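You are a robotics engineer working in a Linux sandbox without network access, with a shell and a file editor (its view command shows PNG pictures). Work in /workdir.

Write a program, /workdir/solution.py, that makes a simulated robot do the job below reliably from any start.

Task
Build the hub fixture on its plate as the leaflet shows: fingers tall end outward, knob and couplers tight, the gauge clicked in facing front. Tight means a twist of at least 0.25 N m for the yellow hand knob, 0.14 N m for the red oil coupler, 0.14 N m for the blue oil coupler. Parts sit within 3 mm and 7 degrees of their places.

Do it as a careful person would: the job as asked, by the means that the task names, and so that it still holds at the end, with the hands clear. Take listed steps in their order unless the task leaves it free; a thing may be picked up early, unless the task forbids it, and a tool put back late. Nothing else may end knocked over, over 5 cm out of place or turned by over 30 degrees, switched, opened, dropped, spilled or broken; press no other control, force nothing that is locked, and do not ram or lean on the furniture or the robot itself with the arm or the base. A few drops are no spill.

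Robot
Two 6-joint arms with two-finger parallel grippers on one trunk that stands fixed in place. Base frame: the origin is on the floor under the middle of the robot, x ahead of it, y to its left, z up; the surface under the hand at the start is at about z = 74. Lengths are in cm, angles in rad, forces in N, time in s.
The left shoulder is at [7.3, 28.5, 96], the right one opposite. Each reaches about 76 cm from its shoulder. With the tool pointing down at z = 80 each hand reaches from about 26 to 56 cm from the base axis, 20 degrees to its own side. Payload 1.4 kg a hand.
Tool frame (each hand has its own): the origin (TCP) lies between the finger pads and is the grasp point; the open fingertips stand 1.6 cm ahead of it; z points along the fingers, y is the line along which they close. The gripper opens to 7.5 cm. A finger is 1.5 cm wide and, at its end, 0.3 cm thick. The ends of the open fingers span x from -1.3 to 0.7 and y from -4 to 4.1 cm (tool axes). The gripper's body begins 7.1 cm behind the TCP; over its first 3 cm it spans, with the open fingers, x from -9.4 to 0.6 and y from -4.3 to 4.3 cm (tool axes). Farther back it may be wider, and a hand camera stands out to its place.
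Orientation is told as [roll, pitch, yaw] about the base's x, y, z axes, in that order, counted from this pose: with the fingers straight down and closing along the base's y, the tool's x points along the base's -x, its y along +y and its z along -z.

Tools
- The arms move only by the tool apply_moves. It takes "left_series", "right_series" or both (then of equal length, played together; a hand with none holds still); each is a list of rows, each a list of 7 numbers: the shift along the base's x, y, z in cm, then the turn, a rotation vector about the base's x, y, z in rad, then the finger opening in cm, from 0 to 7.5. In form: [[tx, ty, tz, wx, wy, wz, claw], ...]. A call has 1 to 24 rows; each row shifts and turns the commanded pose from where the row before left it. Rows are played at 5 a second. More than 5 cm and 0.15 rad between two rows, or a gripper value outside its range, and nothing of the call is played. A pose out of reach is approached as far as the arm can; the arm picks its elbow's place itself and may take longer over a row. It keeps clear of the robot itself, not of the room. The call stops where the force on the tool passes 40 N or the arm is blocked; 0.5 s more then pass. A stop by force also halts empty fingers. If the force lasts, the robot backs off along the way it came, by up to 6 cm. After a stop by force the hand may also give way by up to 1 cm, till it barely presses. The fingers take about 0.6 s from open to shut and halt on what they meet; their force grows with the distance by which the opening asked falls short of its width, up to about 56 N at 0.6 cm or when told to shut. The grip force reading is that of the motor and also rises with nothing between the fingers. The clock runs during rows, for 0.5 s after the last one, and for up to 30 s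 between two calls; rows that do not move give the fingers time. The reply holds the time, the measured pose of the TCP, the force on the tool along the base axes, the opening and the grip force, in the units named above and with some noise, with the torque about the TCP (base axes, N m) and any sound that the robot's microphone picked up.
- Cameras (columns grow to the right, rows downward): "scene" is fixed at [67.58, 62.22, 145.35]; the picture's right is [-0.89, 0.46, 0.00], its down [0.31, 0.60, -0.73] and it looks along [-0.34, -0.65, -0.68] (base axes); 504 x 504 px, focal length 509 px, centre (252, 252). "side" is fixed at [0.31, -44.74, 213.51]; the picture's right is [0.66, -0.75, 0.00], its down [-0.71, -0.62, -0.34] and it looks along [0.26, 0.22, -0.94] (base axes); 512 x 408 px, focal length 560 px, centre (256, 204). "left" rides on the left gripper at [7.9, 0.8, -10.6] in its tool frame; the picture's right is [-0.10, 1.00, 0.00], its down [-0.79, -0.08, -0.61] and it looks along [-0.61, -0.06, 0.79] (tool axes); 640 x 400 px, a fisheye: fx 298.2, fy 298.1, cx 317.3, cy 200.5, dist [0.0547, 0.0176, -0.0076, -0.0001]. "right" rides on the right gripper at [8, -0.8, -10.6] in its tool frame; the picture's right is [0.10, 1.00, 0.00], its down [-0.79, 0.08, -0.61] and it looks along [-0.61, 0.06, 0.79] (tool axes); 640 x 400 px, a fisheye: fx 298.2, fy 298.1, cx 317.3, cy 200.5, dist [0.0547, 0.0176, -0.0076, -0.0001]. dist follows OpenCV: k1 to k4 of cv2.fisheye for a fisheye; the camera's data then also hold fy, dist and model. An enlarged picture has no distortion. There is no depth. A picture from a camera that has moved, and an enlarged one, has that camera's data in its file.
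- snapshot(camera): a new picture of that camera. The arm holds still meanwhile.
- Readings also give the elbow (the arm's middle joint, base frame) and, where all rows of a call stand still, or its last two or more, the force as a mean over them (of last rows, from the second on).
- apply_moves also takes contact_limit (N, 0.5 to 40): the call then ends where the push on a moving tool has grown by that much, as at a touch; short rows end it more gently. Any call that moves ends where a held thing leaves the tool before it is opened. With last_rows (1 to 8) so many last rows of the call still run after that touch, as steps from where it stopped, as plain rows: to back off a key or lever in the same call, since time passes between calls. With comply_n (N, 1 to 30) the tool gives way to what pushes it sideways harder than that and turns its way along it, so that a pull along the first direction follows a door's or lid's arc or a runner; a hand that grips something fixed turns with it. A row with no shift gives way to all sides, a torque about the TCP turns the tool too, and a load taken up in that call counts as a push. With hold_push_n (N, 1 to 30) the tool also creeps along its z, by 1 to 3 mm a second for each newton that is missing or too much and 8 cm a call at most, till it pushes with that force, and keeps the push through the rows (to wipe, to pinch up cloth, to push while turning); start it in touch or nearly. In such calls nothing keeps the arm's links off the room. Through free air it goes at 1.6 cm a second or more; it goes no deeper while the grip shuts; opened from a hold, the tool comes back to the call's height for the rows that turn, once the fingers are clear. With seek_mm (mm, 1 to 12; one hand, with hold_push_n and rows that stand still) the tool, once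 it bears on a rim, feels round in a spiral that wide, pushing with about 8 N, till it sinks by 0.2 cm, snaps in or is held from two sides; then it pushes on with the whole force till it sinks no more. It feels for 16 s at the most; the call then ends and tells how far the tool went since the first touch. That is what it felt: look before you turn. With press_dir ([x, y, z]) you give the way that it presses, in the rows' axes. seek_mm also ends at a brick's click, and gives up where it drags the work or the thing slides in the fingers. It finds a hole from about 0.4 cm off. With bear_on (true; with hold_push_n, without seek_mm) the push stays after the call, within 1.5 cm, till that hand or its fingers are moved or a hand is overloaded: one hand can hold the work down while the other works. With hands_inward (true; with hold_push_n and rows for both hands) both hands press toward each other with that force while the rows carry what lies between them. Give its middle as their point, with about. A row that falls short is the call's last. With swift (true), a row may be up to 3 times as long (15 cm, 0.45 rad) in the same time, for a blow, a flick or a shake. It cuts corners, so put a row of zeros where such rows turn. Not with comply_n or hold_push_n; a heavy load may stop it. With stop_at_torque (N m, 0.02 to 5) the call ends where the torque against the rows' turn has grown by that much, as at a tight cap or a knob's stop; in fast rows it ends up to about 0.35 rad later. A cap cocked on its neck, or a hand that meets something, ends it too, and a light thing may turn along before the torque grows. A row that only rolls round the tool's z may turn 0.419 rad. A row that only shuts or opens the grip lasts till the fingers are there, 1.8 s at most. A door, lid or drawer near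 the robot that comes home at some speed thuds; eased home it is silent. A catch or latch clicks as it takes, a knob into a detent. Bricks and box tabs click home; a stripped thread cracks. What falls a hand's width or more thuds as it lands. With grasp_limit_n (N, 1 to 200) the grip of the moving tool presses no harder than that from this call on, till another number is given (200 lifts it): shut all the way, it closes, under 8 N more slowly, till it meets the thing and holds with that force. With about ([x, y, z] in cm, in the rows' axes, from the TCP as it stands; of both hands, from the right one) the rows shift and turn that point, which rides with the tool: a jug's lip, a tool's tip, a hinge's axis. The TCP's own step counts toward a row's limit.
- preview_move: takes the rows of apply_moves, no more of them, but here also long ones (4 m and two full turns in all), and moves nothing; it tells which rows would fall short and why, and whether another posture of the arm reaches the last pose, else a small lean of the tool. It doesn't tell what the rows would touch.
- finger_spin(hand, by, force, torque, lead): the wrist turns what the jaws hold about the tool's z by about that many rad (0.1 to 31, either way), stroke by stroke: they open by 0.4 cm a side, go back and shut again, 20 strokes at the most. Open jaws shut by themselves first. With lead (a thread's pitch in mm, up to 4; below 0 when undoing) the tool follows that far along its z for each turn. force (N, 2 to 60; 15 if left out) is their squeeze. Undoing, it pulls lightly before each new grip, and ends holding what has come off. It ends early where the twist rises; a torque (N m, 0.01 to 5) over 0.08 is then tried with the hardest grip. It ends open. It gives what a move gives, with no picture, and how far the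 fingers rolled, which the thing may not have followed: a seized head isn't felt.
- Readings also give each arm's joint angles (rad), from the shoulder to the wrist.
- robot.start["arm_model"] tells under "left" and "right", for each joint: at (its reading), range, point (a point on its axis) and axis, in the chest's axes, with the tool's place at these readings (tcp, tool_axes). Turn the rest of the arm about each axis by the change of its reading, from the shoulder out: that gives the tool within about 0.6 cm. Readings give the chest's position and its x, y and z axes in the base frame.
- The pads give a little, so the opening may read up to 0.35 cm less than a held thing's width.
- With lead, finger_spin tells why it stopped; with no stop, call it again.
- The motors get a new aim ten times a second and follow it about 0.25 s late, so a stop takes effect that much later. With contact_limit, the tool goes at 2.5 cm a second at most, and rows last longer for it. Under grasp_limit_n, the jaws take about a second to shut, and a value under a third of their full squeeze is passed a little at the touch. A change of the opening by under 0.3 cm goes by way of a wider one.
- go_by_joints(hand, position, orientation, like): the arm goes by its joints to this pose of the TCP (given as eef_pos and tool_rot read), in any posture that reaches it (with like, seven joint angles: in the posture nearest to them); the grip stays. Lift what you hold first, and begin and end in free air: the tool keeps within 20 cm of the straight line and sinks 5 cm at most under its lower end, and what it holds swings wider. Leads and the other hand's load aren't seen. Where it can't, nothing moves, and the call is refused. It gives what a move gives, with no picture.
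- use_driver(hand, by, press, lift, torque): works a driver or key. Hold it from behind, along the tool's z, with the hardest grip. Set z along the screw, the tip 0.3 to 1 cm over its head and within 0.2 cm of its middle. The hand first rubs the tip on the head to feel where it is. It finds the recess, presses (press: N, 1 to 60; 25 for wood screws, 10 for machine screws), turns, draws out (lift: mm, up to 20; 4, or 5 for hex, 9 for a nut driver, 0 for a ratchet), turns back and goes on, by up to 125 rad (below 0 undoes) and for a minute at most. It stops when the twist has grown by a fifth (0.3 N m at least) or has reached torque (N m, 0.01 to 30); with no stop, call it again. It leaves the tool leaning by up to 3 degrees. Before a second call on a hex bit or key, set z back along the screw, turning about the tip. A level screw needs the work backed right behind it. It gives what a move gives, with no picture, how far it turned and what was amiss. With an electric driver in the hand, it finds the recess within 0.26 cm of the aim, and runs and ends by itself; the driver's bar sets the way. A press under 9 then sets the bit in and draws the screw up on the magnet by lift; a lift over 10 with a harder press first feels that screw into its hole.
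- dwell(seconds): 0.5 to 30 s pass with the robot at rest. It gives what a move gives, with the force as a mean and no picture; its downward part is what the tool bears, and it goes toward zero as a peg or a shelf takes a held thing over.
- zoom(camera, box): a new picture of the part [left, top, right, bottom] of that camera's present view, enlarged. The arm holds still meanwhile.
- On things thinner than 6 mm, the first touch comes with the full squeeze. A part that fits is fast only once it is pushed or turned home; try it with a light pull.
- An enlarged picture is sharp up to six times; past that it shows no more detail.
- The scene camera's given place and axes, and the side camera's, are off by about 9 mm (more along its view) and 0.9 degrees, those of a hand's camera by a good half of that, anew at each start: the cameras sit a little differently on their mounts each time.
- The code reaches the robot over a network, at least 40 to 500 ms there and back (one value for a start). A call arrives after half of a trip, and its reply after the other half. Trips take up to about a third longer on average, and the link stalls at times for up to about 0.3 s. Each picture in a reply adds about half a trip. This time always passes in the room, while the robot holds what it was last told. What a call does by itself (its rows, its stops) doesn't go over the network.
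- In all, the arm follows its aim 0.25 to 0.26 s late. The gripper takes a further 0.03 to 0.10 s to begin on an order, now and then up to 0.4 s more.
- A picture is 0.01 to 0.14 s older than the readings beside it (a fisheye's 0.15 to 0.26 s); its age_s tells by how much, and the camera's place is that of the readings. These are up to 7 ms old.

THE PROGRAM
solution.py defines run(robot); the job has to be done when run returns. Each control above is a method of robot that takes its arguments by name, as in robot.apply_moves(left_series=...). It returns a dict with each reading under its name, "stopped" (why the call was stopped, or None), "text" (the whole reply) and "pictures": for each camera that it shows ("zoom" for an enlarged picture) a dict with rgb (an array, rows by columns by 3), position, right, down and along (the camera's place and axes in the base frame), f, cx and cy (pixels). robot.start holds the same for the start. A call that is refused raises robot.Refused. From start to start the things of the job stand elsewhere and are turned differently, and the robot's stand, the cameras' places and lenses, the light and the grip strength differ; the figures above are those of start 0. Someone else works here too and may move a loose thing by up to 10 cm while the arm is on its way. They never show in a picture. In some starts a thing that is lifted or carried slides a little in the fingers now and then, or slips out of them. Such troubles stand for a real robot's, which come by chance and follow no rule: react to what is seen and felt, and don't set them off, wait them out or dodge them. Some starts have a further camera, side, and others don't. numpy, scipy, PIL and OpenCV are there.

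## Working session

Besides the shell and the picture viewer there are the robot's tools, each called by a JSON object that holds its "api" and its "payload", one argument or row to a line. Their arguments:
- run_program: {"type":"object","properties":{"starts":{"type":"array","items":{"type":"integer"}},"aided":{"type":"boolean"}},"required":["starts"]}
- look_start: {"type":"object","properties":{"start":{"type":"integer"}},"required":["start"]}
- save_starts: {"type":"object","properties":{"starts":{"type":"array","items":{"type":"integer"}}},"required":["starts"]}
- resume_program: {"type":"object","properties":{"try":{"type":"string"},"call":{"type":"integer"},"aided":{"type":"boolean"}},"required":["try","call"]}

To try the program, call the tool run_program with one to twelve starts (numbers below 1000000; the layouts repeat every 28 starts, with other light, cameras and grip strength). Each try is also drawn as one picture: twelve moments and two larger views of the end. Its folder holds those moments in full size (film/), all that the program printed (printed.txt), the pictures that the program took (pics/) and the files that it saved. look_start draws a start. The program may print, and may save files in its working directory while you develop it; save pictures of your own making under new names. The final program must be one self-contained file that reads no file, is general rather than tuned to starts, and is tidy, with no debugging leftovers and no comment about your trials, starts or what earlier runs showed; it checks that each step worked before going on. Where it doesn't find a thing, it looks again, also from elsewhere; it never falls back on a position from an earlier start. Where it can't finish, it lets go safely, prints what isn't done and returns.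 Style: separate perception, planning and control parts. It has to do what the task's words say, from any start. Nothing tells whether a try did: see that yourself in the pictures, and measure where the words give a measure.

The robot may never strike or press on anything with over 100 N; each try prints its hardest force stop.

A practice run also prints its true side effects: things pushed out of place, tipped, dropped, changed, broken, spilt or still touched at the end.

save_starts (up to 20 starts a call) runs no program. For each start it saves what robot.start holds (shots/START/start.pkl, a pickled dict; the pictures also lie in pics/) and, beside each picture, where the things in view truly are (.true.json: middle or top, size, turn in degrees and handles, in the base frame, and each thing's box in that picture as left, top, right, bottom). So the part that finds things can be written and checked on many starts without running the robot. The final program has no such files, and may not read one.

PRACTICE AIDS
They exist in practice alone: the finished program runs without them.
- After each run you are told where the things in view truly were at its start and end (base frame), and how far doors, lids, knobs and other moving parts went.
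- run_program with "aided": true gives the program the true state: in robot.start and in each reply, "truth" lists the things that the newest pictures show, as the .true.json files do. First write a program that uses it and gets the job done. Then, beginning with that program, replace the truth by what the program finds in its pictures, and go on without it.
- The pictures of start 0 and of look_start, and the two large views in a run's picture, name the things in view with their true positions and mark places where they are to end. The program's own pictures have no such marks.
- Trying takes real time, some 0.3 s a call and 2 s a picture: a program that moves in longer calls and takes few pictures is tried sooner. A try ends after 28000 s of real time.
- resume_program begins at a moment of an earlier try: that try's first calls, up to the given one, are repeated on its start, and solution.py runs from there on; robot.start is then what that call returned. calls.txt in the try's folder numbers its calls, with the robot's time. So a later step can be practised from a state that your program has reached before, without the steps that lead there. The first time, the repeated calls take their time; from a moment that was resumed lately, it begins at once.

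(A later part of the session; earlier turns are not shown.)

```bash
cd /workdir && cat src/a_geometry.py src/b_models.py
```

```text
import collections
import functools
import itertools
import math

import cv2
import numpy as np
from scipy import ndimage
from scipy.spatial import ConvexHull
from scipy.spatial.transform import Rotation

# =============================================================================
# Geometry (lengths in cm, angles in rad, poses as 4 x 4 matrices)
# =============================================================================

UP = np.array([0.0, 0.0, 1.0])
DEG = math.pi / 180


def pose(position=(0, 0, 0), rotation=None):
    out = np.eye(4)
    out[:3, 3] = position
    if rotation is not None:
        out[:3, :3] = rotation
    return out


def inverse(frame):
    return pose(-frame[:3, :3].T @ frame[:3, 3], frame[:3, :3].T)


def carry(frame, points):
    return np.asarray(points, float) @ frame[:3, :3].T + frame[:3, 3]


def turn(vector):
    return cv2.Rodrigues(np.asarray(vector, float).reshape(3, 1))[0]


def turn_vector(rotation):
    return Rotation.from_matrix(rotation).as_rotvec()


def about_x(angle):
    cos, sin = math.cos(angle), math.sin(angle)
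    return np.array([(1, 0, 0), (0, cos, -sin), (0, sin, cos)])


def about_y(angle):
    cos, sin = math.cos(angle), math.sin(angle)
    return np.array([(cos, 0, sin), (0, 1, 0), (-sin, 0, cos)])


def about_z(angle):
    cos, sin = math.cos(angle), math.sin(angle)
    return np.array([(cos, -sin, 0), (sin, cos, 0), (0, 0, 1)])


def upright(x, y, z, yaw=0.0):
    return pose((x, y, z), about_z(yaw))


def yaw_of(frame):
    return math.atan2(frame[1, 0] - frame[0, 1], frame[0, 0] + frame[1, 1])


def lean_of(frame):
    return math.acos(np.clip(frame[2, 2], -1, 1))


def wrap(angle, period=2 * math.pi):
    return (angle + period / 2) % period - period / 2


def unit(vector):
    return vector / np.maximum(np.linalg.norm(vector, axis=-1, keepdims=True), 1e-12)


def twist(step):
    return pose(step[:3], turn(step[3:]))


def twist_of(frame):
    return np.r_[frame[:3, 3], turn_vector(frame[:3, :3])]


def blend(first, second, share):
    swing = turn_vector(second[:3, :3] @ first[:3, :3].T)
    return pose(first[:3, 3] + share * (second[:3, 3] - first[:3, 3]),
                turn(share * swing) @ first[:3, :3])


def turned(frame, rotation, pivot):
    return pose(pivot + rotation @ (frame[:3, 3] - pivot), rotation @ frame[:3, :3])


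def shifted(frame, offset):
    return pose(frame[:3, 3] + offset, frame[:3, :3])


def outside_box(columns, low, high):
    """How far each point, given as a column, lies outside a box."""
    return np.maximum(low[:, None] - columns, columns - high[:, None]).max(axis=0)


class Solid:
    """A convex body, given by its corners."""

    def __init__(self, corners):
        self.corners = np.asarray(corners, float)
        hull = ConvexHull(self.corners)
        planes = np.unique(hull.equations.round(5), axis=0)
        self.normals, self.offsets, self.facets = planes[:, :3], planes[:, 3], self.corners[hull.simplices]
        self.low, self.high, self.volume = self.corners.min(axis=0), self.corners.max(axis=0), hull.volume

    @property
    def centroid(self):
        inner = self.corners.mean(axis=0)
        volumes = np.abs(np.linalg.det(self.facets - inner))
        return np.average((self.facets.sum(axis=1) + inner) / 4, axis=0, weights=volumes)

    def skin(self, spacing):
        """Points all over the surface."""
        count = math.ceil(np.ptp(self.corners, axis=0).max() / spacing)
        shares = np.array([(a, b, count - a - b) for a in range(count + 1) for b in range(count + 1 - a)]) / count
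        points = np.vstack([self.corners, (shares @ self.facets).reshape(-1, 3)])
        return points[np.unique(np.round(points / (0.8 * spacing)), axis=0, return_index=True)[1]]

    def outline(self):
        """The corners and, on a large body, points between them."""
        size = (self.high - self.low).max()
        return self.corners if size < 5 else self.skin(size / 8)

    def distance(self, points):
        """A lower bound of the distance of each point, negative inside."""
        return (self.normals @ points.T + self.offsets[:, None]).max(axis=0)

    def hides(self, eye, points, margin):
        """Which points lie behind the body, grown by the margin, as seen from the eye."""
        height = (self.normals @ eye + self.offsets - margin)[:, None]
        slope = self.normals @ (points - eye).T
        if ((height > 0) & (height + slope > 0)).all(axis=1).any():
            return np.zeros(len(points), bool)
        with np.errstate(divide="ignore", invalid="ignore"):
            share = -height / slope
        enter = np.where(slope < 0, share, 0).max(axis=0)
        leave = np.where(slope >= 0, share, 1).min(axis=0)
        return np.maximum(enter, 0) < np.minimum(leave, 1)


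class Shape:
    """The visible edges of a thing and the convex bodies that it is made of."""

    def __init__(self, spacing):
        self.spacing = spacing
        self.points, self.tangents = np.zeros((0, 3)), np.zeros((0, 3))
        self.walls, self.solids = [], []

    def count(self, length):
        return max(2, round(length / self.spacing))

    def line(self, start, end):
        start, end = np.asarray(start, float), np.asarray(end, float)
        count = self.count(np.linalg.norm(end - start))
        shares = (np.arange(count)[:, None] + 1) / (count + 1)
        self.points = np.vstack([self.points, start + shares * (end - start)])
        self.tangents = np.vstack([self.tangents, np.tile(unit(end - start), (count, 1))])
        return self

    def loop(self, corners):
        for start, end in zip(corners, np.roll(corners, 1, axis=0)):
            self.line(start, end)
        return self

    def ring(self, radius, z, frame=np.eye(4)):
        angles = np.linspace(0, 2 * math.pi, max(14, self.count(6.3 * radius)), endpoint=False)
        cos, sin = np.cos(angles), np.sin(angles)
        self.points = np.vstack([self.points, carry(frame, np.c_[radius * cos, radius * sin, z + 0 * cos])])
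        self.tangents = np.vstack([self.tangents, np.c_[-sin, cos, 0 * cos] @ frame[:3, :3].T])
        return self

    def prism(self, first, second):
        first, second = np.asarray(first, float), np.asarray(second, float)
        self.loop(first).loop(second)
        for start, end in zip(first, second):
            self.line(start, end)
        self.solids.append(Solid(np.vstack([first, second])))
        return self

    def box(self, x0, x1, y0, y1, z0, z1):
        outline = [(x0, y0), (x1, y0), (x1, y1), (x0, y1)]
        return self.prism([(x, y, z0) for x, y in outline], [(x, y, z1) for x, y in outline])

    def lathe(self, *profile, frame=np.eye(4), rims=True, walls=True):
        """A convex round body about the z axis of the frame, from (radius, z) pairs going upward."""
        angles = np.linspace(0, 2 * math.pi, 24, endpoint=False)
        self.solids.append(Solid(carry(frame, [(radius * math.cos(angle), radius * math.sin(angle), z)
                                               for radius, z in profile for angle in angles])))
        for (low_radius, low), (high_radius, high) in zip(profile, profile[1:]):
            if walls and high - low > 0.3:
                count = self.count(high - low)
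                shares = (np.arange(count) + 1) / (count + 1)
                self.walls.append((frame, low_radius + shares * (high_radius - low_radius),
                                   low + shares * (high - low), (high_radius - low_radius) / (high - low)))
        for radius, z in profile if rims else ():
            self.ring(radius, z, frame)
        return self

    def add(self, shape, frame):
        """Take in another shape that stands in this frame."""
        self.points = np.vstack([self.points, carry(frame, shape.points)])
        self.tangents = np.vstack([self.tangents, shape.tangents @ frame[:3, :3].T])
        self.walls += [(frame @ wall[0], *wall[1:]) for wall in shape.walls]
        self.solids += [Solid(carry(frame, solid.corners)) for solid in shape.solids]
        return self

    def edges(self, eye):
        """Points and directions of the edges and outlines, and which of them the eye sees."""
        points, tangents = [self.points], [self.tangents]
        for frame, radii, heights, taper in self.walls:
            x, y, z = carry(inverse(frame), eye)
            touch = (radii[0] + taper * (z - heights[0])) / max(math.hypot(x, y), 1e-6)
            for sign in (1, -1):
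                angle = math.atan2(y, x) + sign * math.acos(min(1.0, max(-1.0, touch)))
                cos, sin = math.cos(angle), math.sin(angle)
                inward = 1.0 if abs(touch) < 1 else 0.5
                points.append(carry(frame, np.c_[inward * radii * cos, inward * radii * sin, heights]))
                tangents.append(np.tile(frame[:3, :3] @ unit(np.array([taper * cos, taper * sin, 1])), (len(radii), 1)))
        points, tangents = np.vstack(points), np.vstack(tangents)
        return points, tangents, ~self.hides(eye, points, -0.012)

    def hides(self, eye, points, margin):
        hidden = np.zeros(len(points), bool)
        for solid in self.solids:
            hidden |= solid.hides(eye, points, margin)
        return hidden

    def room(self, columns, wanted, enough):
        """The least distance that is left beyond what each point (a column) wants, or enough if that is less."""
        for solid in self.solids:
            near = outside_box(columns, solid.low, solid.high) < wanted + enough
            if near.any():
                enough = min(enough, (solid.distance(columns[:, near].T) - wanted[near]).min())
        return enough

    def corners(self):
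        return np.vstack([solid.corners for solid in self.solids])


# =============================================================================
# Models: the hand, the bench, the fixture and its parts
# =============================================================================

TABLE_Z = 74.0
OPEN = 7.5
PLATE_THICKNESS, MANIFOLD_HEIGHT, STUD_HEIGHT, RACK_HEIGHT = 2.0, 2.5, 9.4, 2.0
DISC_HEIGHT, BOSS_HEIGHT, POCKET_DEPTH, POCKET_MIDDLE = 1.6, 3.2, 1.0, 4.59
DOWEL_HOLES = [(2.105, -5.081), (-2.105, 5.081)]
PIN_HOLES = [(5.081, 2.105), (-5.081, -2.105)]
PORTS = {"red coupler": (-5.8, -14.5), "blue coupler": (0.0, -14.5), "gauge": (5.8, -14.5)}
RACK_SEATS = {"red coupler": 6.1, "blue coupler": 0.0, "gauge": -6.1}


def finger_outline(gap):
    """The edges of both of the gripper's fingers that stand out in the hand's camera."""
    shape = Shape(0.17)
    for sign in (1, -1):
        tip, knee, root, inner_tip, heel, back = (np.array([x, sign * (y + gap / 2), z]) for x, y, z in (
            (0.532, 0.268, 1.642), (0.508, 0.78, -1.127), (0.573, 2.46, -5.267),
            (0.321, 0.015, 1.806), (-1.29, -0.021, 0.844), (-4.426, 0.18, -2.721)))
        for start, end in ((tip, knee), (knee, root), (inner_tip, heel), (heel, back), (tip, inner_tip)):
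            shape.line(0.92 * start + 0.08 * end, 0.08 * start + 0.92 * end)
    return shape


@functools.lru_cache(maxsize=96)
def hand_shape(gap):
    """Fingers, gripper body and wrist in the tool frame."""
    shape = Shape(1.0)
    sections = [(1.8, 0.1, 0.5, 0.27), (0.84, -1.3, 0.55, 0.43), (-1.13, -3.05, 0.55, 0.8),
                (-2.72, -4.45, 0.57, 1.45), (-5.27, -8.0, 0.6, 2.46), (-7.1, -9.4, 0.6, 2.5)]
    for sign in (1, -1):
        loops = [[(back, sign * gap / 2, z), (front, sign * gap / 2, z), (front, sign * (gap / 2 + thick), z),
                  (back, sign * (gap / 2 + thick), z)] for z, back, front, thick in sections]
        for lower, upper in zip(loops, loops[1:]):
            shape.prism(lower, upper)
    shape.box(-9.4, 0.6, -4.3, 4.3, -8.7, -6.9).box(-9.0, -4.4, -3.5, 3.5, -11.3, -8.7)
    return shape.lathe((3.0, -19.0), (3.0, -8.7), frame=pose((-4.4, 0, 0)))


@functools.lru_cache(maxsize=64)
def hand_skin(gap):
    """Points on the hand and its camera, and the room that each of them should keep."""
    camera = Shape(1.0).box(7.0, 10.2, -2.0, 2.0, -13.0, -9.8).box(-1.5, 7.5, -1.3, 1.3, -12.4, -11.2)
    points = np.vstack([solid.skin(0.35 if solid.corners[:, 2].min() > -3 else 0.8)
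                        for solid in hand_shape(gap).solids + camera.solids])
    if gap <= 1.5:
        points = np.vstack([points, points[np.abs(points[:, 1] - gap / 2) < 0.01] * (1, 0, 1)])
    return points, np.interp(np.linalg.norm(points, axis=1), (2.5, 7, 14), (0.1, 0.3, 0.8))


def plate_shape():
    """The origin is the foot of the stud, x points away from the robot."""
    shape = Shape(0.4).box(-8.5, 8.5, -17, 9, -PLATE_THICKNESS, 0).box(-8, 8, -16.5, -12.5, 0, MANIFOLD_HEIGHT)
    shape.lathe((0.493, 0), (0.493, STUD_HEIGHT), rims=False).ring(0.395, STUD_HEIGHT)
    for x, y in DOWEL_HOLES:
        shape.ring(0.64, 0, upright(x, y, 0))
    for x, y in itertools.product((-7.3, 7.3), (-10, 7.8)):
        shape.ring(0.215, 0.125, upright(x, y, 0))
    for name, (x, y) in PORTS.items():
        for radius in (0.51,) if name == "gauge" else (0.52, 1.5, 1.82):
            shape.ring(radius, MANIFOLD_HEIGHT, upright(x, y, 0))
    return shape


def rack_shape(half_width, half_length, height, screws, holes=()):
    shape = Shape(0.4).box(-half_width, half_width, -half_length, half_length, 0, height)
    for sign in (1, -1):
        shape.ring(0.215, height + 0.12, upright(0, sign * screws, 0))
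        for y in holes:
            shape.ring(0.54, height, upright(0, sign * y, 0))
    return shape


def bar_shape(section, half_length):
    """A long bar along y, in pieces that stay convex in a fisheye's picture."""
    shape, cuts = Shape(5.0), np.linspace(-half_length, half_length, math.ceil(half_length / 7) + 1)
    for ends in zip(cuts, cuts[1:]):
        shape.prism(*([(x, y, z) for x, z in section] for y in ends))
    return shape


def leaflet_shape(half_width):
    """The origin is the middle of its front edge."""
    return bar_shape([(0, 0), (13.5, 26.5), (19, 0)], half_width)


def body_shape():
    shape = Shape(0.25).lathe((6.71, 0), (6.8, 0.09), (6.8, DISC_HEIGHT - 0.09), (6.71, DISC_HEIGHT))
    shape.lathe((2.4, DISC_HEIGHT), (2.4, BOSS_HEIGHT - 0.08), (2.32, BOSS_HEIGHT)).ring(1.54, BOSS_HEIGHT)
    for index in range(8):
        shape.loop(carry(upright(0, 0, DISC_HEIGHT, index * 45 * DEG),
                         [(2.98, -0.625, 0), (6.2, -0.625, 0), (6.2, 0.625, 0), (2.98, 0.625, 0)]))
    for holes, radius in ((DOWEL_HOLES, 0.63), (PIN_HOLES, 0.54)):
        for x, y in holes:
            shape.ring(radius, DISC_HEIGHT, upright(x, y, 0))
    return shape


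def finger_shape():
    """The tall end lies toward +x."""
    side = [(-1.55, 0), (1.55, 0), (1.55, 3.4), (0.48, 3.4), (-1.55, 1.52)]
    return Shape(0.14).prism(*([(x, y, z) for x, z in side] for y in (-0.59, 0.59)))


def knob_shape():
    corners = [(radius * math.cos(angle), radius * math.sin(angle)) for lobe in range(8)
               for radius, angle in ((2.075, (45 * lobe - 7.5) * DEG), (2.075, (45 * lobe + 7.5) * DEG),
                                     (1.975, (45 * lobe + 22.5) * DEG))]
    shape = Shape(0.15).lathe((0.9, 0), (0.9, 0.4), rims=False).lathe((1.99, 0.4), (1.99, 1.8), rims=False)
    return shape.ring(0.54, 1.8).loop([(x, y, 0.4) for x, y in corners]).loop([(x, y, 1.8) for x, y in corners])


def coupler_shape():
    """The origin lies under the hexagon; the threaded stem hangs below it."""
    shape = Shape(0.13).lathe((1.19, 0.85), (1.19, 2.68), (1.09, 2.78)).lathe((0.58, 2.78), (0.58, 3.6))
    return shape.lathe((1.25, 0), (1.25, 0.85), rims=False, walls=False).lathe((0.48, -0.9), (0.48, 0))


def gauge_shape():
    """The origin lies under the brass neck, the dial faces -x."""
    case = pose((0, 0, 4.1), about_y(math.pi / 2))
    shape = Shape(0.18).lathe((2.38, -1.05), (2.48, -0.95), (2.48, 0.9), (2.38, 1.0), frame=case)
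    shape.ring(2.19, -1.05, case).ring(0.21, -1.08, case)
    return shape.lathe((0.85, 0), (0.85, 1.8), rims=False).ring(0.85, 0).lathe((0.48, -1.5), (0.48, 0))


ROUND, FULL = 0.0, 2 * math.pi
CLOSINGS = np.array([(0.0, 1.0, 0.0), (1.0, 0.0, 0.0)])


class Kind:
    """A sort of part: its shape, the turn about z after which it is the same again, and how it is held.

    The pads close along its y or, across that, along its x, and find it so wide. Each purchase tells at which x
    they take it when it stands, down to which z they reach, and what that costs.
    """

    def __init__(self, name, shape, colour, period, widths, purchases, force, weight=0.3, flips=False, mirrors=False):
        self.name, self.shape, self.colour, self.period = name, shape, colour, period
        self.widths, self.purchases, self.force, self.flips, self.mirrors = widths, purchases, force, flips, mirrors
        self.weight, corners = weight, shape.corners
        self.radius, self.height = np.linalg.norm(corners[:, :2], axis=1).max(), corners[:, 2].max()
        self.middle = np.array([0, 0, self.height / 2])
        self.skin = np.vstack([solid.skin(0.8) for solid in shape.solids])
        self.balance = np.average([solid.centroid for solid in shape.solids], axis=0,
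                                  weights=[solid.volume for solid in shape.solids])

    def coloured(self, frame):
        """The corners of what shows the part's own colour; polished sides mirror the table instead."""
        corners = carry(frame, self.shape.corners)
        return corners[corners[:, 2] > corners[:, 2].mean()] if self.mirrors else corners

    def tipped(self, across, degrees):
        """The pose on the ground, with the middle over the origin, when it is tipped about a line of closing."""
        tip = turn(degrees * DEG * CLOSINGS[across])
        return pose((*-(tip @ self.middle)[:2], -(self.shape.corners @ tip[2]).min()), tip)

    def basins(self):
        """Each way to rest: the line and the degrees of its tip, and how far it may be off and still sink back."""
        basins = []
        for across in (0, 1) if self.period == FULL else (0,):
            heights = [carry(self.tipped(across, degrees), self.balance)[2] for degrees in range(360)]
            for degrees in range(-140 if self.period == FULL else 0, 91 if self.flips or self.period == FULL else 181):
                back, forth = (next(step for step in range(360) if heights[(degrees + sign * (step + 1)) % 360]
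                                    <= heights[(degrees + sign * step) % 360]) for sign in (-1, 1))
                if back and forth and (back + forth > 20 or not degrees):
                    basins.append((across, degrees, -back, forth))
        return basins

    def rests(self, standing):
        """Poses in which it can stand as it is to be fitted, or else rest otherwise, with its middle over the origin."""
        for across, degrees, _, _ in self.basins:
            if standing == (degrees == 0) and (degrees or not across):
                period = self.period if degrees % 180 == 0 else math.pi if self.flips else FULL
                for yaw in np.arange(0, max(period, 0.01), min(20 * DEG, 0.8 / self.radius)):
                    yield upright(0, 0, 0, yaw) @ self.tipped(across, degrees)

    def settled(self, frame, level):
        """The rest on this level that is nearest to a pose."""
        rest = max((self.tipped(*basin[:2]) for basin in self.basins), key=lambda rest: rest[2, :3] @ frame[2, :3])
        return upright(*carry(frame, self.middle)[:2], level, yaw_of(frame @ inverse(rest))) @ rest

    @functools.lru_cache(maxsize=None)
    def face(self, across):
        """The points of its middle plane at which it has its full width between the pads."""
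        steps = np.arange(-3, 7, 0.125)
        points = np.array([side * CLOSINGS[1 - across] + z * UP for side in steps for z in steps])
        half = (np.ptp(self.shape.corners @ CLOSINGS[across]) / 2 - 0.075) * CLOSINGS[across]
        inside = [np.min([solid.distance(points + sign * half) for solid in self.shape.solids], axis=0) < 0
                  for sign in (1, -1)]
        return points[inside[0] & inside[1]]


DOWEL = Kind("dowel", Shape(0.1).lathe((0.48, 0), (0.6, 0.12), (0.6, 2.68), (0.48, 2.8)),
             "steel", ROUND, (1.2, 1.2), [(0, 1.62, 0), (0, 2.1, 1.2)], 30, flips=True, mirrors=True)
BODY = Kind("body", body_shape(), "steel", math.pi, (4.8, 4.8), [(0, 1.85, 0)], 200, 6.0)
FINGER = Kind("finger", finger_shape(), "mauve", FULL, (1.18, 3.1), [(0.4, 1.35, 0), (0.9, 2.0, 0.35), (1.0, 2.4, 0.7)], 30, 0.7)
PIN = Kind("pin", Shape(0.12).lathe((0.4, 0), (0.48, 0.08), (0.48, 0.87))
           .lathe((0.6, 0.87), (0.695, 0.97), (0.695, 3.58), (0.575, 3.7)),
           "yellow", ROUND, (1.39, 1.39), [(0, 1.9, 0), (0, 2.6, 0.6)], 30)
SPRING = Kind("spring", Shape(0.1).lathe((0.85, 0), (0.85, 2.2)).ring(0.555, 2.2),
              "red", ROUND, (1.7, 1.7), [(0, 1.15, 0), (0.35, 1.15, 0.8), (-0.35, 1.15, 0.8)], 15, flips=True)
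COLLET = Kind("collet", Shape(0.16).lathe((1.49, 0), (1.49, 0.88)).lathe((2.3, 0.88), (2.3, 3.4)).ring(1.025, 3.4),
              "steel", ROUND, (4.6, 4.6), [(0, 1.7, 0)], 30, 1.5, mirrors=True)
CONE = Kind("cone", Shape(0.15).lathe((0.9, 0), (1.9, 1.15), (1.9, 2.05), (1.4, 2.4)).ring(0.59, 2.4),
            "black", ROUND, (3.8, 3.8), [(0, 1.15, 0)], 25, 0.8, mirrors=True)
KNOB = Kind("knob", knob_shape(), "yellow", 45 * DEG, (4.13, 4.13), [(0, 0.35, 0)], 200)
RED_COUPLER = Kind("red coupler", coupler_shape(), "red", ROUND, (2.5, 2.5), [(0, 0.9, 0)], 200, 0.7)
BLUE_COUPLER = Kind("blue coupler", coupler_shape(), "blue", ROUND, (2.5, 2.5), [(0, 0.9, 0)], 200, 0.7)
GAUGE = Kind("gauge", gauge_shape(), "steel", FULL, (4.96, 2.05), [(0, 3.1, 0)], 200, 1.5)

PLATE = plate_shape()
RACK = rack_shape(1.6, 9.35, RACK_HEIGHT, 8.2)
SPARE_RACK = rack_shape(1.8, 9.55, 1.5, 8.75, (2.25, 6.75))
LEAFLET = leaflet_shape(20.7)
BEAM_EDGE = 16.5
BEAM = bar_shape([(-20, 80.5), (BEAM_EDGE, 80.5), (BEAM_EDGE, 85.3), (-20, 85.3)], 42.5)
BENCH_PLAN = {"rack": (RACK, -14.85, -25.55), "spare rack": (SPARE_RACK, -15.55, 0.75),
              "leaflet": (leaflet_shape(38), 15, 0)}
TABLE_SPAN = np.array([(-23.4, -68.0), (45.5, 60.5)])


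DOWEL_DEPTH, PIN_DEPTH, RECESS_FLOOR = 1.4, 0.9, 2.4
SEATS = {
    DOWEL: [pose((x, y, -DOWEL_DEPTH)) for x, y in DOWEL_HOLES],
    BODY: [pose()],
    FINGER: [upright(0, 0, DISC_HEIGHT - POCKET_DEPTH, index * 45 * DEG) @ pose((POCKET_MIDDLE, 0, 0))
             for index in (0, 1, 7, 2, 6, 3, 5, 4)],
    PIN: [pose((x, y, DISC_HEIGHT - PIN_DEPTH)) for x, y in PIN_HOLES],
    SPRING: [pose((0, 0, RECESS_FLOOR))],
    COLLET: [pose((0, 0, RECESS_FLOOR))],
    CONE: [pose((0, 0, 4.7))],
    KNOB: [pose((0, 0, 7.1))],
    **{kind: [pose((*PORTS[kind.name], MANIFOLD_HEIGHT))] for kind in (RED_COUPLER, BLUE_COUPLER, GAUGE)}}
RIMS = {DOWEL: [DOWEL_DEPTH], BODY: [STUD_HEIGHT, 2.8 - DOWEL_DEPTH], FINGER: [POCKET_DEPTH], PIN: [PIN_DEPTH],
        SPRING: [STUD_HEIGHT - RECESS_FLOOR], COLLET: [STUD_HEIGHT - RECESS_FLOOR, BOSS_HEIGHT - RECESS_FLOOR],
        CONE: [STUD_HEIGHT - 4.7], KNOB: [STUD_HEIGHT - 7.1], RED_COUPLER: [0.9], BLUE_COUPLER: [0.9], GAUGE: [1.5]}
TIGHT, PITCH = {KNOB: 0.25, RED_COUPLER: 0.14, BLUE_COUPLER: 0.14}, 0.15
COUNTS = {kind: len(seats) for kind, seats in SEATS.items()}
```

```bash
cd /workdir && cat src/g_planning.py src/h_grasps.py
```

```text
# =============================================================================
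# Planning: postures, routes and viewpoints
# =============================================================================

CAMERA_TILT = 37.6 * DEG
PARKED = np.array([-0.35, -0.25, 1.6, 1.5, 1.57, 0.0])


def tool_pose(position, yaw, tilt=0.0):
    """Fingers down, their back toward yaw, their tips swung that way by tilt."""
    return pose(position, about_z(yaw) @ about_y(-tilt) @ TOOL_DOWN)


def posture_room(scene, linkage, joints, gap, load=None, skip=(), enough=2.0):
    """The room that is left around the arm, the hand and its load (points in the tool frame)."""
    tool = linkage.tool(joints)
    points, wanted = hand_skin(round(gap * 2 + 0.49) / 2)
    room = scene.room((tool[:3, :3] @ points.T + tool[:3, 3:]).T, wanted, skip, enough)
    if load is not None:
        room = scene.room(carry(tool, load), np.zeros(len(load)), skip, room)
    limbs = linkage.limbs(joints)
    return scene.room(limbs, np.full(len(limbs), 5.0), skip, room)


def joint_line(start, end, step=0.1):
    return list(np.linspace(start, end, 1 + max(1, math.ceil(np.abs(end - start).max() / step)))[1:])


def plan_route(scene, linkage, start, goal, gap, load=None, skip=()):
    """A joint path that rises as far as it must to keep clear of everything; else the one with most room."""
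    def raised(joints, height):
        tool = linkage.tool(joints)
        inward = unit((linkage.shoulder - tool[:3, 3]) * (1, 1, 0))
        for share in (0, 0.2, 0.4, 0.7):
            higher = linkage.joints(shifted(tool, height * (UP + share * inward)))
            if joint_margin(higher) > 0:
                return higher
        return np.clip(joints - (0, height / 50, 0, 0, 0, 0), JOINT_LOW, JOINT_HIGH)

    def room(joints):
        return posture_room(scene, linkage, joints, gap, load, skip, 2.5)

    wanted, best = min(2.5, room(start), room(goal)) - 0.2, (-np.inf, None)
    for height in (0, 4, 8, 13, 19):
        corners = [start, raised(start, height), raised(goal, height), goal] if height else [start, goal]
        path = sum((joint_line(*leg) for leg in zip(corners, corners[1:])), [])
        least = min(room(joints) for before, after in zip([start] + path, path)
                    for joints in ((before + after) / 2, after))
        if least >= wanted:
            return path
        best = max(best, (least, path), key=lambda entry: entry[0])
    return best[1]


def plan_view(scene, linkage, target, distance, elevation, swing, gap=OPEN, skip=()):
    """Joints for a clear look at the target: as nearly as may be from this elevation and this far off the arm's heading."""
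    heading = math.atan2(*(target - linkage.shoulder)[1::-1])
    choices = itertools.product(np.arange(-12, 13) * 15 * DEG, np.arange(35, 106, 10) * DEG, (1.0, 1.25, 0.85))
    for turn_by, rise, scale in sorted(choices, key=lambda choice: abs(choice[0] - swing)
                                       + 2.5 * abs(choice[1] - elevation) + 2 * abs(choice[2] - 1)):
        azimuth = heading + turn_by
        eye = target + scale * distance * about_z(azimuth) @ (-math.cos(rise), 0, math.sin(rise))
        tool = tool_pose((0, 0, 0), azimuth, math.pi / 2 - rise - CAMERA_TILT + 20 * DEG)
        tool = shifted(tool, eye - carry(tool, linkage.mount[:3, 3]))
        joints = linkage.joints(tool)
        if (joint_margin(joints) > 0.08 and tool[2, 3] > TABLE_Z + 10
                and np.linalg.norm((tool[:3, 3] - linkage.shoulder)[:2]) > 20
                and not scene.hidden(eye, target[None], skip)[0]
                and posture_room(scene, linkage, joints, gap, enough=2.5) >= 2.5):
            return joints
    return None


# =============================================================================
# Planning: how to hold a part on its way
# =============================================================================

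PAD = np.array([(0.5, 0, 1.8), (0.1, 0, 1.8), (-1.3, 0, 0.84), (-3.05, 0, -1.13), (0.55, 0, -1.13)])
TILTS = np.array([-38, -34, -28, -20, -10, 0, 8, 16, 24, 29, 32, 35, 38, 42, 46, 50, 55, 61]) * DEG
HOVER = 5.5
SHORT_END = (0, 0.72, 2.5)
EARLY = 0.4

Grip = collections.namedtuple("Grip", "tool across cost")
Hold = collections.namedtuple("Hold", "arm grip site frame opening cost")
Move = collections.namedtuple("Move", "cost take leave")
NO_MOVE = Move(np.inf, None, None)


def by_cost(entry):
    return entry.cost


def pad_on(point, yaw, tilt):
    """The tool pose at which the lower end of the pads has the height of the point and lies around it."""
    frame = tool_pose((0, 0, 0), 0, tilt)
    x, _, z = carry(frame, PAD).T
    level = z.min() + 0.6
    crossings = [x[a] + (x[b] - x[a]) * (level - z[a]) / (z[b] - z[a])
                 for a, b in zip(range(5), (1, 2, 3, 4, 0)) if (z[a] < level) != (z[b] < level)]
    return upright(*point, yaw) @ shifted(frame, (-np.mean(crossings), 0, -z.min()))


def stands(frame):
    return frame[2, 2] > 0.9


def standing_grips(kind):
    """The ways to take a part that stands, as tool poses in the part's own frame."""
    step = {ROUND: FULL, FULL: 90 * DEG, math.pi: 15 * DEG}.get(kind.period, kind.period)
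    for index, yaw in enumerate(np.arange(0, kind.period or 1, step)):
        across = index % 2 if kind.period == FULL else 0
        for (x, z, cost), tilt in itertools.product([SHORT_END] if kind is FINGER and across else kind.purchases, TILTS):
            yield Grip(pad_on((x, 0, z), yaw, tilt), across, cost)


def fallen_grips(kind, frame):
    """The ways to take a part that lies or leans in this pose, each judged by how much of its sides the pads cover."""
    ground = carry(frame, kind.shape.corners)[:, 2].min()
    for across, sign in itertools.product((0, 1) if kind.period == FULL else (0,), (1, -1)):
        way, face = sign * frame[:3, :3] @ CLOSINGS[across], carry(frame, kind.face(across))
        yaw, middle = math.atan2(-way[0], way[1]), face.mean(axis=0)
        depth = max(-1.0, ground + 0.17 - middle[2])
        for shift, tilt in itertools.product(np.arange(-5, 6) * 0.35, TILTS) if abs(way[2]) < 0.75 else ():
            tool = upright(*middle, yaw) @ pose(rotation=about_x(math.asin(way[2]))) @ pad_on((shift, 0, depth), 0, tilt)
            spots = carry(inverse(tool), face)
            inside = (np.cross(np.roll(PAD, 1, axis=0) - PAD, spots[:, None] - PAD)[..., 1] > 0).all(axis=1)
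            covered = min(1.0, inside.sum() / min(len(face), 140))
            if covered > 0.33:
                yield Grip(inverse(frame) @ tool, across, 1.5 * (1 - covered))


def grips(kind, frame):
    return standing_grips(kind) if stands(frame) else fallen_grips(kind, frame)


def posture_cost(linkage, tool, least=0.04):
    """How ill a pose suits the arm; infinite if a joint comes nearer to its end than the least margin."""
    joints = linkage.joints(tool)
    margin = joint_margin(joints)
    if margin < least:
        return np.inf
    return 4 * max(0, 0.25 - margin) + 3 * max(0, 1.0 - joints[2]) + 0.15 * abs(joints[5]) + 0.3 * abs(joints[4] - 1.57)


class Site:
    """A place where a part is taken or left, with the poses that will do there and what each costs.

    A finger may be taken a little askew. Light parts may be let go early, to slide the last bit into their seats.
    With leeway, the hand may seem to touch its neighbours by that much.
    """

    def __init__(self, scene, kind, frame, part=None, seat=False, leeway=0.03):
        self.scene, self.kind, self.frame, self.part, self.leeway = scene, kind, frame, part, leeway
        self.rise, self.care = (max(4, RIMS[kind][0] + 2.5), 1.0) if seat else (max(HOVER, scene.spitted(frame)), 0.3)
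        self.away = np.array([np.clip(BEAM_EDGE + kind.radius + 3.5 - frame[0, 3], 0, 6), 0, self.rise])
        self.skip = [part] + [other for other in scene.loose(kind)
                              if not part and np.linalg.norm((other.frame - frame)[:3, 3]) < 2]
        self.screwed = seat and kind in TIGHT
        spins = np.arange(0, FULL, 15 * DEG if self.screwed else kind.period or 15 * DEG) if abs(frame[2, 2]) > 0.9 else [0]
        self.variants = [(frame @ upright(0, 0, 0, spin), 0.0) for spin in spins]
        if kind.flips and not stands(frame):
            self.variants.append((frame @ pose(2 * kind.middle, about_y(math.pi)), 0.0))
        if seat and not self.screwed and kind not in (BODY, GAUGE):
            self.variants += [(shifted(variant, EARLY * UP), 0.7) for variant, _ in self.variants]
        if kind is FINGER and seat:
            self.variants += [(frame @ pose(max(EARLY, 0.045 * abs(roll)) * UP, about_x(roll * DEG)), 0.6 + 0.25 * abs(roll))
                              for roll in (-3, 3, -6, 6, -9, 9, -12, 12, -15, 15)]
        elif kind is FINGER and part and stands(frame):
            self.variants = [(frame @ pose(0.01 * abs(roll) * UP, about_z(yaw * DEG) @ about_x(roll * DEG)),
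                              0.07 * abs(yaw) + 0.2 * abs(roll))
                             for yaw, roll in itertools.product((0, -10, 10, -20, 20), (0, -6, 6))]

    def hold(self, arm, grip, limit=np.inf):
        """The best way for this arm to stand here with this grip, if there is one that costs less than the limit."""
        ranked, best, width = [], None, self.kind.widths[grip.across]
        points, wanted = hand_skin(round(width + 0.5))
        for frame, cost in self.variants:
            tool = frame @ grip.tool
            tilt = math.acos(min(1.0, -tool[2, 2]))
            cost += grip.cost + self.care * (0.8 * tilt + 3 * max(0, tilt - 0.6))
            cost += self.part.distrust(grip, tool) if self.part and cost < limit else 0
            if (tilt < (0.8 if self.screwed else 1.16) and cost < limit
                    and (points @ tool[2, :3] - wanted).min() + tool[2, 3] > TABLE_Z - 0.1):
                ranked.append((cost + posture_cost(arm.linkage, tool), frame, tool))
        for cost, frame, tool in sorted(ranked, key=lambda entry: entry[0]):
            if cost >= limit:
                break
            cost += 0.3 * posture_cost(arm.linkage, shifted(tool, self.away), 0.0)
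            cost += self.turning_cost(arm.linkage, tool, width) if self.screwed else 0
            for spare in (1.8, 1.1, 0.6) if self.part else (0.7,):
                opening = min(OPEN, width + spare)
                room = self.room(arm.linkage, tool, opening) if cost < limit else -1
                if room > -self.leeway and not self.part:
                    room = posture_room(self.scene, arm.linkage, arm.linkage.joints(tool), width, skip=self.skip,
                                        enough=room)
                total = cost + 4 * (0.25 - room) + bool(self.part) * 0.7 * (1.8 - spare)
                if room > -self.leeway and total < limit:
                    best, limit = Hold(arm, grip, self, frame, opening, total), total
                if room >= 0.25:
                    break
        return best

    def turning_cost(self, linkage, tool, width):
        """How ill it suits the arm to swing to and fro about the part's axis."""
        cost = 0
        for angle in (-30 * DEG, 30 * DEG):
            swung = turned(tool, about_z(angle), self.frame[:3, 3])
            cost += 0.4 * posture_cost(linkage, swung)
            if cost < np.inf and posture_room(self.scene, linkage, linkage.joints(swung), width + 1.7,
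                                              skip=self.skip, enough=0.1) < 0:
                return np.inf
        return cost

    def holds(self, arms):
        """The good holds here, the best first."""
        holds, limit = [], np.inf
        for grip, arm in itertools.product(sorted(grips(self.kind, self.frame), key=by_cost), arms):
            hold = self.hold(arm, grip, limit)
            if hold:
                holds.append(hold)
                limit = min(limit, hold.cost + (3.5 if stands(self.frame) else 6))
        return sorted(holds, key=by_cost)

    def room(self, linkage, tool, opening):
        """The room that the hand has on its way down to this pose."""
        room = 0.25
        for height in (0, 1.2, 2.5, 4, 5.5, 8, 10, 12):
            if height <= self.rise and room > -self.leeway:
                offset = height * UP if height < 2 else height / self.rise * self.away
                room = posture_room(self.scene, linkage, linkage.joints(shifted(tool, offset)), opening,
                                    skip=self.skip, enough=room)
        return room


def best_pair(holds, site, limit=np.inf):
    """The cheapest move that joins one of the holds with the same grip at another site."""
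    best = NO_MOVE
    for hold in holds:
        other = site.hold(hold.arm, hold.grip, limit - hold.cost)
        if other:
            limit = hold.cost + other.cost
            best = Move(limit, hold, other) if hold.site.part else Move(limit, other, hold)
    return best


def free_spots(scene, part):
    """Places on the table, well away from everything, where the part could stand for a while."""
    grid = np.stack(np.meshgrid(np.arange(-20, 12, 2.0), np.arange(-56, 46, 2.0)), axis=-1).reshape(-1, 2)
    spots = carry(scene.plate, np.c_[grid, np.full(len(grid), -PLATE_THICKNESS)])
    room = np.full(len(spots), 9.0)
    for thing in scene.things([part]):
        room = np.minimum(room, np.linalg.norm(np.maximum(0, np.maximum(thing.low - spots, spots - thing.high))[:, :2],
                                               axis=1))
    room -= part.kind.radius
    usable = (room > 1.3) & scene.on_table(spots, part.kind.radius + 2.5)
    return spots[usable], room[usable]


def handy_spots(scene, part, arms, near, count):
    """A few free spots, apart from each other, that suit these arms and are not far from a point."""
    spots, room = free_spots(scene, part)
    unease = 0.6 * np.maximum(0, 4.5 - room) + 0.02 * np.linalg.norm(spots - near, axis=1)
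    for arm in arms:
        unease += 0.1 * np.abs(np.linalg.norm((spots - arm.linkage.shoulder)[:, :2], axis=1) - 40)
    for _ in range(min(count, len(spots))):
        spot = spots[unease.argmin()]
        unease[np.linalg.norm(spots - spot, axis=1) < 5] += 2
        yield spot


def plan_relay(takes, leaves, limit):
    """A move to a spot on the table from which a standing part can go on well; its cost is that of both moves."""
    best, part = NO_MOVE, takes[0].site.part
    scene, kind = takes[0].site.scene, part.kind
    for first, second in itertools.product(*({hold.arm.side: hold.arm for hold in holds}.values()
                                             for holds in (takes, leaves))):
        fetch, bring = ([hold for hold in holds if hold.arm is arm][:5]
                        for holds, arm in ((takes, first), (leaves, second)))
        for spot in handy_spots(scene, part, (first, second), leaves[0].frame[:3, 3], 3):
            for yaw in np.arange(0, kind.period if kind.period > 1 else 0.1, 30 * DEG):
                frame = upright(*spot, yaw) @ kind.tipped(0, 0)
                down, up = (Site(scene, kind, frame, part=taken) for taken in (None, part))
                down.variants, up.variants = [[entry for entry in down.variants if not entry[1]]] * 2
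                move = best_pair(fetch, down, limit - bring[0].cost)
                cost = move.cost + best_pair(bring, up, limit - move.cost).cost if move.take else np.inf
                if cost < limit:
                    best, limit = move._replace(cost=cost), cost
    return best


def landings(scene, part, arm, across):
    """Sites on the table where a part, tipped about the pads' line, may be let go to settle, the most upright first.

    One that is to lie is turned so that the arm can tip it far the next time.
    """
    kind, sites = part.kind, []
    for spot in handy_spots(scene, part, [arm], part.middle, 2):
        heading = math.atan2(*(spot - arm.linkage.shoulder)[1::-1])
        for _, degrees, back, forth in (basin for basin in kind.basins if basin[0] == across):
            yaws = heading + (np.array([90, 270]) - 90 * across if degrees else np.arange(0, 360, 30)) * DEG
            for share in (0, -0.3, 0.3, -0.6, 0.6):
                off = share * (forth if share > 0 else -back)
                if back + 3 <= off <= forth - 3:
                    tipped = kind.tipped(across, degrees + off)
                    site = Site(scene, kind, pose(spot) @ tipped)
                    site.variants = [(upright(*spot, yaw) @ tipped, 2 * abs(share) + abs(degrees) / 20) for yaw in yaws]
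                    site.skip.append(part)
                    sites.append(site)
    return sorted(sites, key=lambda site: site.variants[0][1])


def plan_righting(takes, limit):
    """A move that leaves a fallen part on the table upright, or else handier than it is."""
    best, source = NO_MOVE, takes[0].site
    for (_, across), arm in {(hold.arm.side, hold.grip.across): hold.arm for hold in takes}.items():
        holds = [hold for hold in takes if hold.arm is arm and hold.grip.across == across]
        for site in landings(source.scene, source.part, arm, across):
            move = best_pair(holds, site, limit)
            best, limit = (move, move.cost) if move.take else (best, limit)
    return best


def plan_move(arms, parts, target, leeway):
    """The best move of one of the parts to the target, or to the table first if that serves better."""
    sources = [Site(target.scene, part.kind, part.frame, part=part, leeway=leeway) for part in parts]
    leaves, best = target.holds(arms), NO_MOVE
    for source in sources:
        best = min(best, best_pair(leaves, source, best.cost) if stands(source.frame) else NO_MOVE, key=by_cost)
    for source in sorted(sources, key=lambda source: not stands(source.frame)) if leaves else ():
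        if best.cost < leaves[0].cost + (1.5 if best.take and best.leave.site is target else 2.5):
            break
        takes = source.holds(arms)
        if takes and stands(source.frame):
            best = min(best, plan_relay(takes, leaves, best.cost - 0.8), key=by_cost)
        elif takes and not best.take:
            best = plan_righting(takes, np.inf)
            best = min(best, best_pair(takes, target, best.cost + leaves[0].cost - 1), key=by_cost)
    return best
```

```bash
cd /workdir && cat src/i_arm.py src/k_job.py
```

```text
# =============================================================================
# Control: one arm with its gripper and camera
# =============================================================================

RUN_UP = np.array([0.012, 0, 0, 0, 0.012, 0.012])
TIP = np.array([0.0, 0.0, 1.2])
DETAIL = 38.0
FRICTION_LAG = np.array([0.005, 0.013, 0.007, 0.006, 0.006, 0.005])


class Trouble(Exception):
    """A step that cannot be done as planned."""


class Stopped(Trouble):
    """The robot has cut a call short."""


class Hopeless(Trouble):
    """A step for which no way is known at all."""


def told_tool(reply, side):
    rotation = Rotation.from_euler("xyz", reply[side + "_tool_rot"]).as_matrix() @ TOOL_DOWN
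    return pose(reply[side + "_eef_pos"], rotation)


class Arm:
    """Moves an arm along joint paths, leading each joint by the lag that its friction causes."""

    def __init__(self, robot, side):
        self.robot, self.side = robot, side
        self.lens = View(robot.start["pictures"][side])
        self.linkage = Linkage(side, inverse(told_tool(robot.start, side)) @ self.lens.given)
        self._read(robot.start)
        self.opening, self.table_hues = OPEN, table_hues(self.lens, np.float32((0.42, 0.04, 4.9)))
        self.point, self.lift, self.sag, self.sounds = TIP, 0.0, np.zeros(6), 0
        self.resume()

    def _read(self, reply):
        self.reply = reply
        self.joints = self.linkage.told_joints(told_tool(reply, self.side))
        self.gap = reply[self.side + "_finger_gap"]

    @property
    def tool(self):
        return self.linkage.tool(self.joints)

    @property
    def torque(self):
        """The torque on the tool about the upright, in N m."""
        return self.reply[self.side + "_wrist_torque"][2]

    def resume(self):
        """Go on from where the arm stands, as the robot does after it has cut a call short."""
        self.command, self.heading = self.joints.copy(), np.zeros(6)

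    def _rows(self, start, end):
        """The fewest even steps between two joint commands that rows can take."""
        for count in itertools.count(1):
            aims = np.linspace(start, end, count + 1)
            tools = [self.linkage.told_pose(aim) for aim in aims]
            steps = np.array([np.r_[(after - before)[:3, 3], turn_vector(after[:3, :3] @ before[:3, :3].T)]
                              for before, after in zip(tools, tools[1:])])
            if (np.linalg.norm(steps.reshape(-1, 2, 3), axis=2) < (4.9, 0.148)).all():
                return [step + [float(self.opening)] for step in steps.tolist()], list(aims[1:])

    def play(self, commands, **options):
        """Send joint commands as rows."""
        pieces = [self._rows(start, end) for start, end in zip([self.command] + list(commands), commands)]
        rows, aims = (sum(lists, []) for lists in zip(*pieces))
        for first in range(0, len(rows), 24):
            self._read(self.robot.apply_moves(**{self.side + "_series": rows[first:first + 24]}, **options))
            self.command = aims[min(first + 24, len(rows)) - 1]
            self.sounds += bool(self.reply.get("heard"))
            if self.reply["stopped"]:
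                self.resume()
                raise Stopped(self.reply["stopped"])

    def follow(self, path, free=True, **options):
        """Go through the joint readings of the path; in free air the sag is learnt on the way."""
        if min(map(joint_margin, path)) < min(-0.03, joint_margin(self.joints) - 0.03):
            raise Trouble(f"a pose is out of the {self.side} arm's reach")
        commands, last = [], self.joints
        for joints in path:
            self.heading = np.where(np.abs(joints - last) > 0.001, np.sign(joints - last), self.heading)
            lead = self.linkage.give(joints, self.point, self.lift * UP) if self.lift else 0
            commands.append(np.clip(joints + self.sag + lead + FRICTION_LAG * self.heading,
                                    JOINT_LOW - (0, 0, 0.1, 0, 0, 0), JOINT_HIGH))
            last = joints
        self.play(commands + commands[-1:], **options)
        if free and np.abs(last - self.joints).max() > 0.06:
            log("  resume", last - self.joints)  #D
            self.command, self.heading = self.joints + self.sag, np.zeros(6)
        elif free:
            sag = self.sag + 0.6 * (last - self.joints)
            self.sag = np.clip(sag, -0.04, 0.04)
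            self.command = self.command + self.sag - sag

    def glide(self, *tools, step=2.0, **options):
        """Go through poses of the tool in straight lines."""
        path = []
        for start, end in zip((self.tool, *tools), tools):
            shift, swing = np.linalg.norm(twist_of(inverse(start) @ end).reshape(2, 3), axis=1)
            count = max(1, math.ceil(max(shift / step, swing / 0.1)))
            path += [self.linkage.joints(blend(start, end, (index + 1) / count)) for index in range(count)]
        self.follow(path, **options)

    def descend(self, tool, high, low=0.0, step=0.45, free=True):
        """Come straight down from high above a pose to low above it.

        The joints that stand still on the way down are first run up to their places from one side.
        """
        def above(height):
            return self.linkage.joints(shifted(tool, height * UP))

        lift = max(0.0, min(0.7, tool[2, 3] + high - self.tool[2, 3]))
        path = [self.linkage.joints(shifted(self.tool, lift * UP))]
        path += [above(high) - share * RUN_UP for share in (1, 0.5, 0)]
        path += [above(height) for height in np.linspace(high, low, 1 + math.ceil((high - low) / step))[1:]]
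        self.follow(path, free=free)

    def rise(self, height):
        """Go straight up, as far as the arm's reach lets it."""
        path = [self.linkage.joints(shifted(self.tool, up * UP)) for up in np.linspace(0, height, 1 + math.ceil(height))[1:]]
        least = min(0.0, joint_margin(self.joints) - 0.02)
        path = list(itertools.takewhile(lambda joints: joint_margin(joints) > least, path))
        if path:
            self.follow(path)

    def grip(self, opening, force=200):
        self.opening = float(np.clip(opening, 0, OPEN))
        self.play([self.command] * 3, grasp_limit_n=force)

    def look(self, point=None, width=10.0):
        """A picture of the hand's camera, enlarged to about this width around the point if one is given."""
        if point is None:
            picture = self.robot.snapshot(camera=self.side)["pictures"][self.side]
        else:
            whole = self.lens
            whole.frame = self.linkage.camera(self.joints)
            size = np.array([whole.width, whole.height])
            half = 0.5 * width * whole.focal[0] / np.linalg.norm(point - whole.frame[:3, 3])
            half = int(np.clip(half, 40, size.min() / 2))
            centre = np.clip(whole.project(point), half, size - half).astype(int)
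            box = [*(centre - half).tolist(), *(centre + half).tolist()]
            picture = self.robot.zoom(camera=self.side, box=box)["pictures"]["zoom"]
        view = View(picture)
        self.table_hues = table_hues(view, self.table_hues)
        view.linkage, view.gap, view.table_hues = self.linkage, self.gap, self.table_hues
        view.joints = self.linkage.told_joints(view.given @ inverse(self.linkage.told_mount))
        view.locate()
        if point is not None and view.scale_at(point) > DETAIL:
            view.shrink(DETAIL / view.scale_at(point))
        return view


# =============================================================================
# The job
# =============================================================================

SURE = 0.56
BENCH_SPOTS = [(-2, 20), (12, 8), (10, 33), (-4, 40), (-18, 30), (-16, 8),
               (-16, -14), (-3, -25), (12, -17), (12, -38), (-3, -44), (-18, -38)]


class Workshop:
    """Both arms and the scene: moving about, looking and calibrating."""

    def __init__(self, robot):
        self.arms = [Arm(robot, "right"), Arm(robot, "left")]
        self.scene, self.sightings, self.views, self.busy = Scene(), [], [], None

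    def travel(self, arm, goal, load=None, skip=()):
        """Take an arm through free air, with the other one out of the way."""
        if self.busy not in (None, arm):
            self.park(self.busy)
        self.busy = arm
        for _ in range(3):
            gap = max(arm.gap, arm.opening)
            arm.follow(plan_route(self.scene, arm.linkage, arm.joints, goal, gap, load, skip))
            if np.abs(arm.joints - goal).max() < 0.06:
                return
        raise Trouble(f"the {arm.side} arm does not get where it should")

    def park(self, arm):
        self.busy = None
        self.travel(arm, PARKED)
        self.busy = None

    def note_plate(self, view, fit):
        if fit.support > 0.55 and fit.count > 200:
            self.sightings.append(Sighting(view.linkage, view.joints, inverse(view.frame) @ fit.frame, fit.information))
            plate = self.scene.plate if "plate" in self.scene.fixed else upright(
                *fit.frame[:2, 3], TABLE_Z + PLATE_THICKNESS, yaw_of(fit.frame))
            self.scene.set_plate(calibrate([arm.linkage for arm in self.arms], self.sightings, plate, 2))
            return True
        return False

    def sight_plate(self, arm):
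        view = arm.look()
        self.views.append(view)
        fit = Fit(None)
        if "plate" in self.scene.fixed:
            fit = fit_shape(view, PLATE, self.scene.plate, [1] * 3 + [0.03] * 3, (16, 8, 4, 3))
        if fit.support < 0.7:
            fit = max(fit, find_plate(view), key=lambda fit: fit.support * fit.count)
        view.forget()
        note(view, "plate", [(PLATE, fit.frame)], fit.support, fit.count)  #D
        return self.note_plate(view, fit)

    def first_sight(self, arm):
        """Look round from high above the table until the plate shows, and measure the camera's mount."""
        linkage, seen = arm.linkage, False
        for attempt, (y, x) in enumerate(itertools.product((-8, -22, 8), (40, 33, 47))):
            if "plate" in self.scene.fixed:
                joints = plan_view(self.scene, linkage, carry(self.scene.plate, (0, -4, 0.5)), 36, 60 * DEG,
                                   0.2 * attempt * (-1) ** attempt)
            else:
                joints = linkage.joints(tool_pose((x, y, 99), 0.3 * linkage.mirror, 0.25))
            if joints is not None:
                self.travel(arm, joints)
                if not linkage.mount_information.any():
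                    measure_mount(arm.look(carry(arm.tool, (0, 0, -0.5)), 14), arm.tool)
                seen = self.sight_plate(arm) or seen
                if seen and linkage.mount_information.any():
                    return
        raise Trouble(f"the {arm.side} camera does not find the plate")

    def set_up(self, arm):
        """Calibrate an arm by views of the plate from all round."""
        self.first_sight(arm)
        for distance, elevation, swing in ((32, 65, 0), (27, 75, 50), (30, 80, 105), (26, 50, 30), (25, 80, 0),
                                           (26, 50, -30), (27, 75, -50), (30, 80, -105)):
            joints = plan_view(self.scene, arm.linkage, carry(self.scene.plate, (0, -4, 0.5)),
                               distance, elevation * DEG, swing * DEG)
            if joints is not None:
                self.travel(arm, joints)
                self.sight_plate(arm)

    def missing(self):
        return [kind for kind, count in COUNTS.items() if sum(part.kind is kind for part in self.scene.parts) < count]

    def scan(self, arm, reach=40):
        """Zoom in on whatever this camera shows that is not known yet, and take in the parts among it."""
        scene, view, fallen = self.scene, arm.look(), []
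        for pixel, kinds in strange_patches(view, scene, self.missing(), reach):
            kinds = [kind for kind in kinds if kind in self.missing()]
            point = view.on_level(pixel, scene.level_at(view, pixel) + 1.5)
            if not kinds:
                continue
            close = arm.look(point, max(9, 3.6 * max(kind.radius for kind in kinds)))
            match = identify(close, scene, close.project(point), kinds)
            note(close, "scan", [(match.kind.shape, match.frame)] if match.kind else [], match.kind and match.kind.name, match.score)  #D
            if match.score > SURE and stands(match.frame):
                scene.admit(Thing(match.kind.shape, match.frame, match.kind))
            elif match.score > SURE - 0.06:
                fallen.append(match)
        for match in sorted(fallen, key=by_score, reverse=True):
            if match.kind in self.missing() and scene.has_place_for(match.kind, match.frame):
                self.inspect(arm, match)

    def inspect(self, arm, match):
        """Take in what seems to be a fallen part if a look from close above bears it out."""
        scene, kind = self.scene, match.kind
        point = carry(match.frame, kind.middle)
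        joints = plan_view(scene, arm.linkage, point, 22, 75 * DEG, 0.0, skip=[scene.fixed["plate"]])
        if joints is not None:
            self.travel(arm, joints)
            view = arm.look(point, max(12, 3.6 * kind.radius))
            match = identify(view, scene, view.project(point), [kind])
            note(view, "inspect", [(kind.shape, match.frame)], kind.name, match.score, match.support)  #D
        if match.score > SURE:
            scene.admit(Thing(kind.shape, match.frame, kind))

    def sweep(self, spots, swing=0.0, elevation=85 * DEG):
        """Look down at spots of the bench, given in the plate's axes, while parts are missing."""
        for x, y in spots:
            target = carry(self.scene.plate, (x, y, 0.5))
            for arm in sorted(self.arms, key=lambda arm: np.linalg.norm(target - arm.linkage.shoulder)
                              - 8 * (arm is self.busy)) if self.missing() else ():
                heading = math.atan2(*(target - arm.linkage.shoulder)[1::-1])
                joints = plan_view(self.scene, arm.linkage, target, 30, elevation, swing - heading,
                                   skip=self.scene.things([self.scene.fixed["beam"]]))
                if joints is not None:
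                    self.travel(arm, joints)
                    self.scan(arm)
                    break

    def survey(self):
        right, left = self.arms
        scene = self.scene
        self.park(left)
        self.set_up(right)
        self.set_up(left)
        for view in self.views:
            view.locate()
        leaflet = find_leaflet(self.views, scene)
        if leaflet is not None:
            scene.fixed["leaflet"] = Thing(LEAFLET, leaflet)
        self.views = []
        for kind in (RED_COUPLER, BLUE_COUPLER, GAUGE):
            scene.parts.append(Thing(kind.shape, scene.rack_seat(kind.name), kind))
        self.search()

    def search(self, near=None):
        """Look for the parts that are missing: first round a point, then all over the bench, from side after side."""
        if near is not None:
            x, y = carry(inverse(self.scene.plate), near)[:2]
            self.sweep([(x, y), (x - 7, y + 9), (x + 7, y + 9), (x + 7, y - 9), (x - 7, y - 9)])
        for swing, elevation in ((0, 85), (50, 70), (-50, 70)):
            self.sweep(BENCH_SPOTS, swing * DEG, elevation * DEG)
        log("missing", [kind.name for kind in self.missing()])  #D
```

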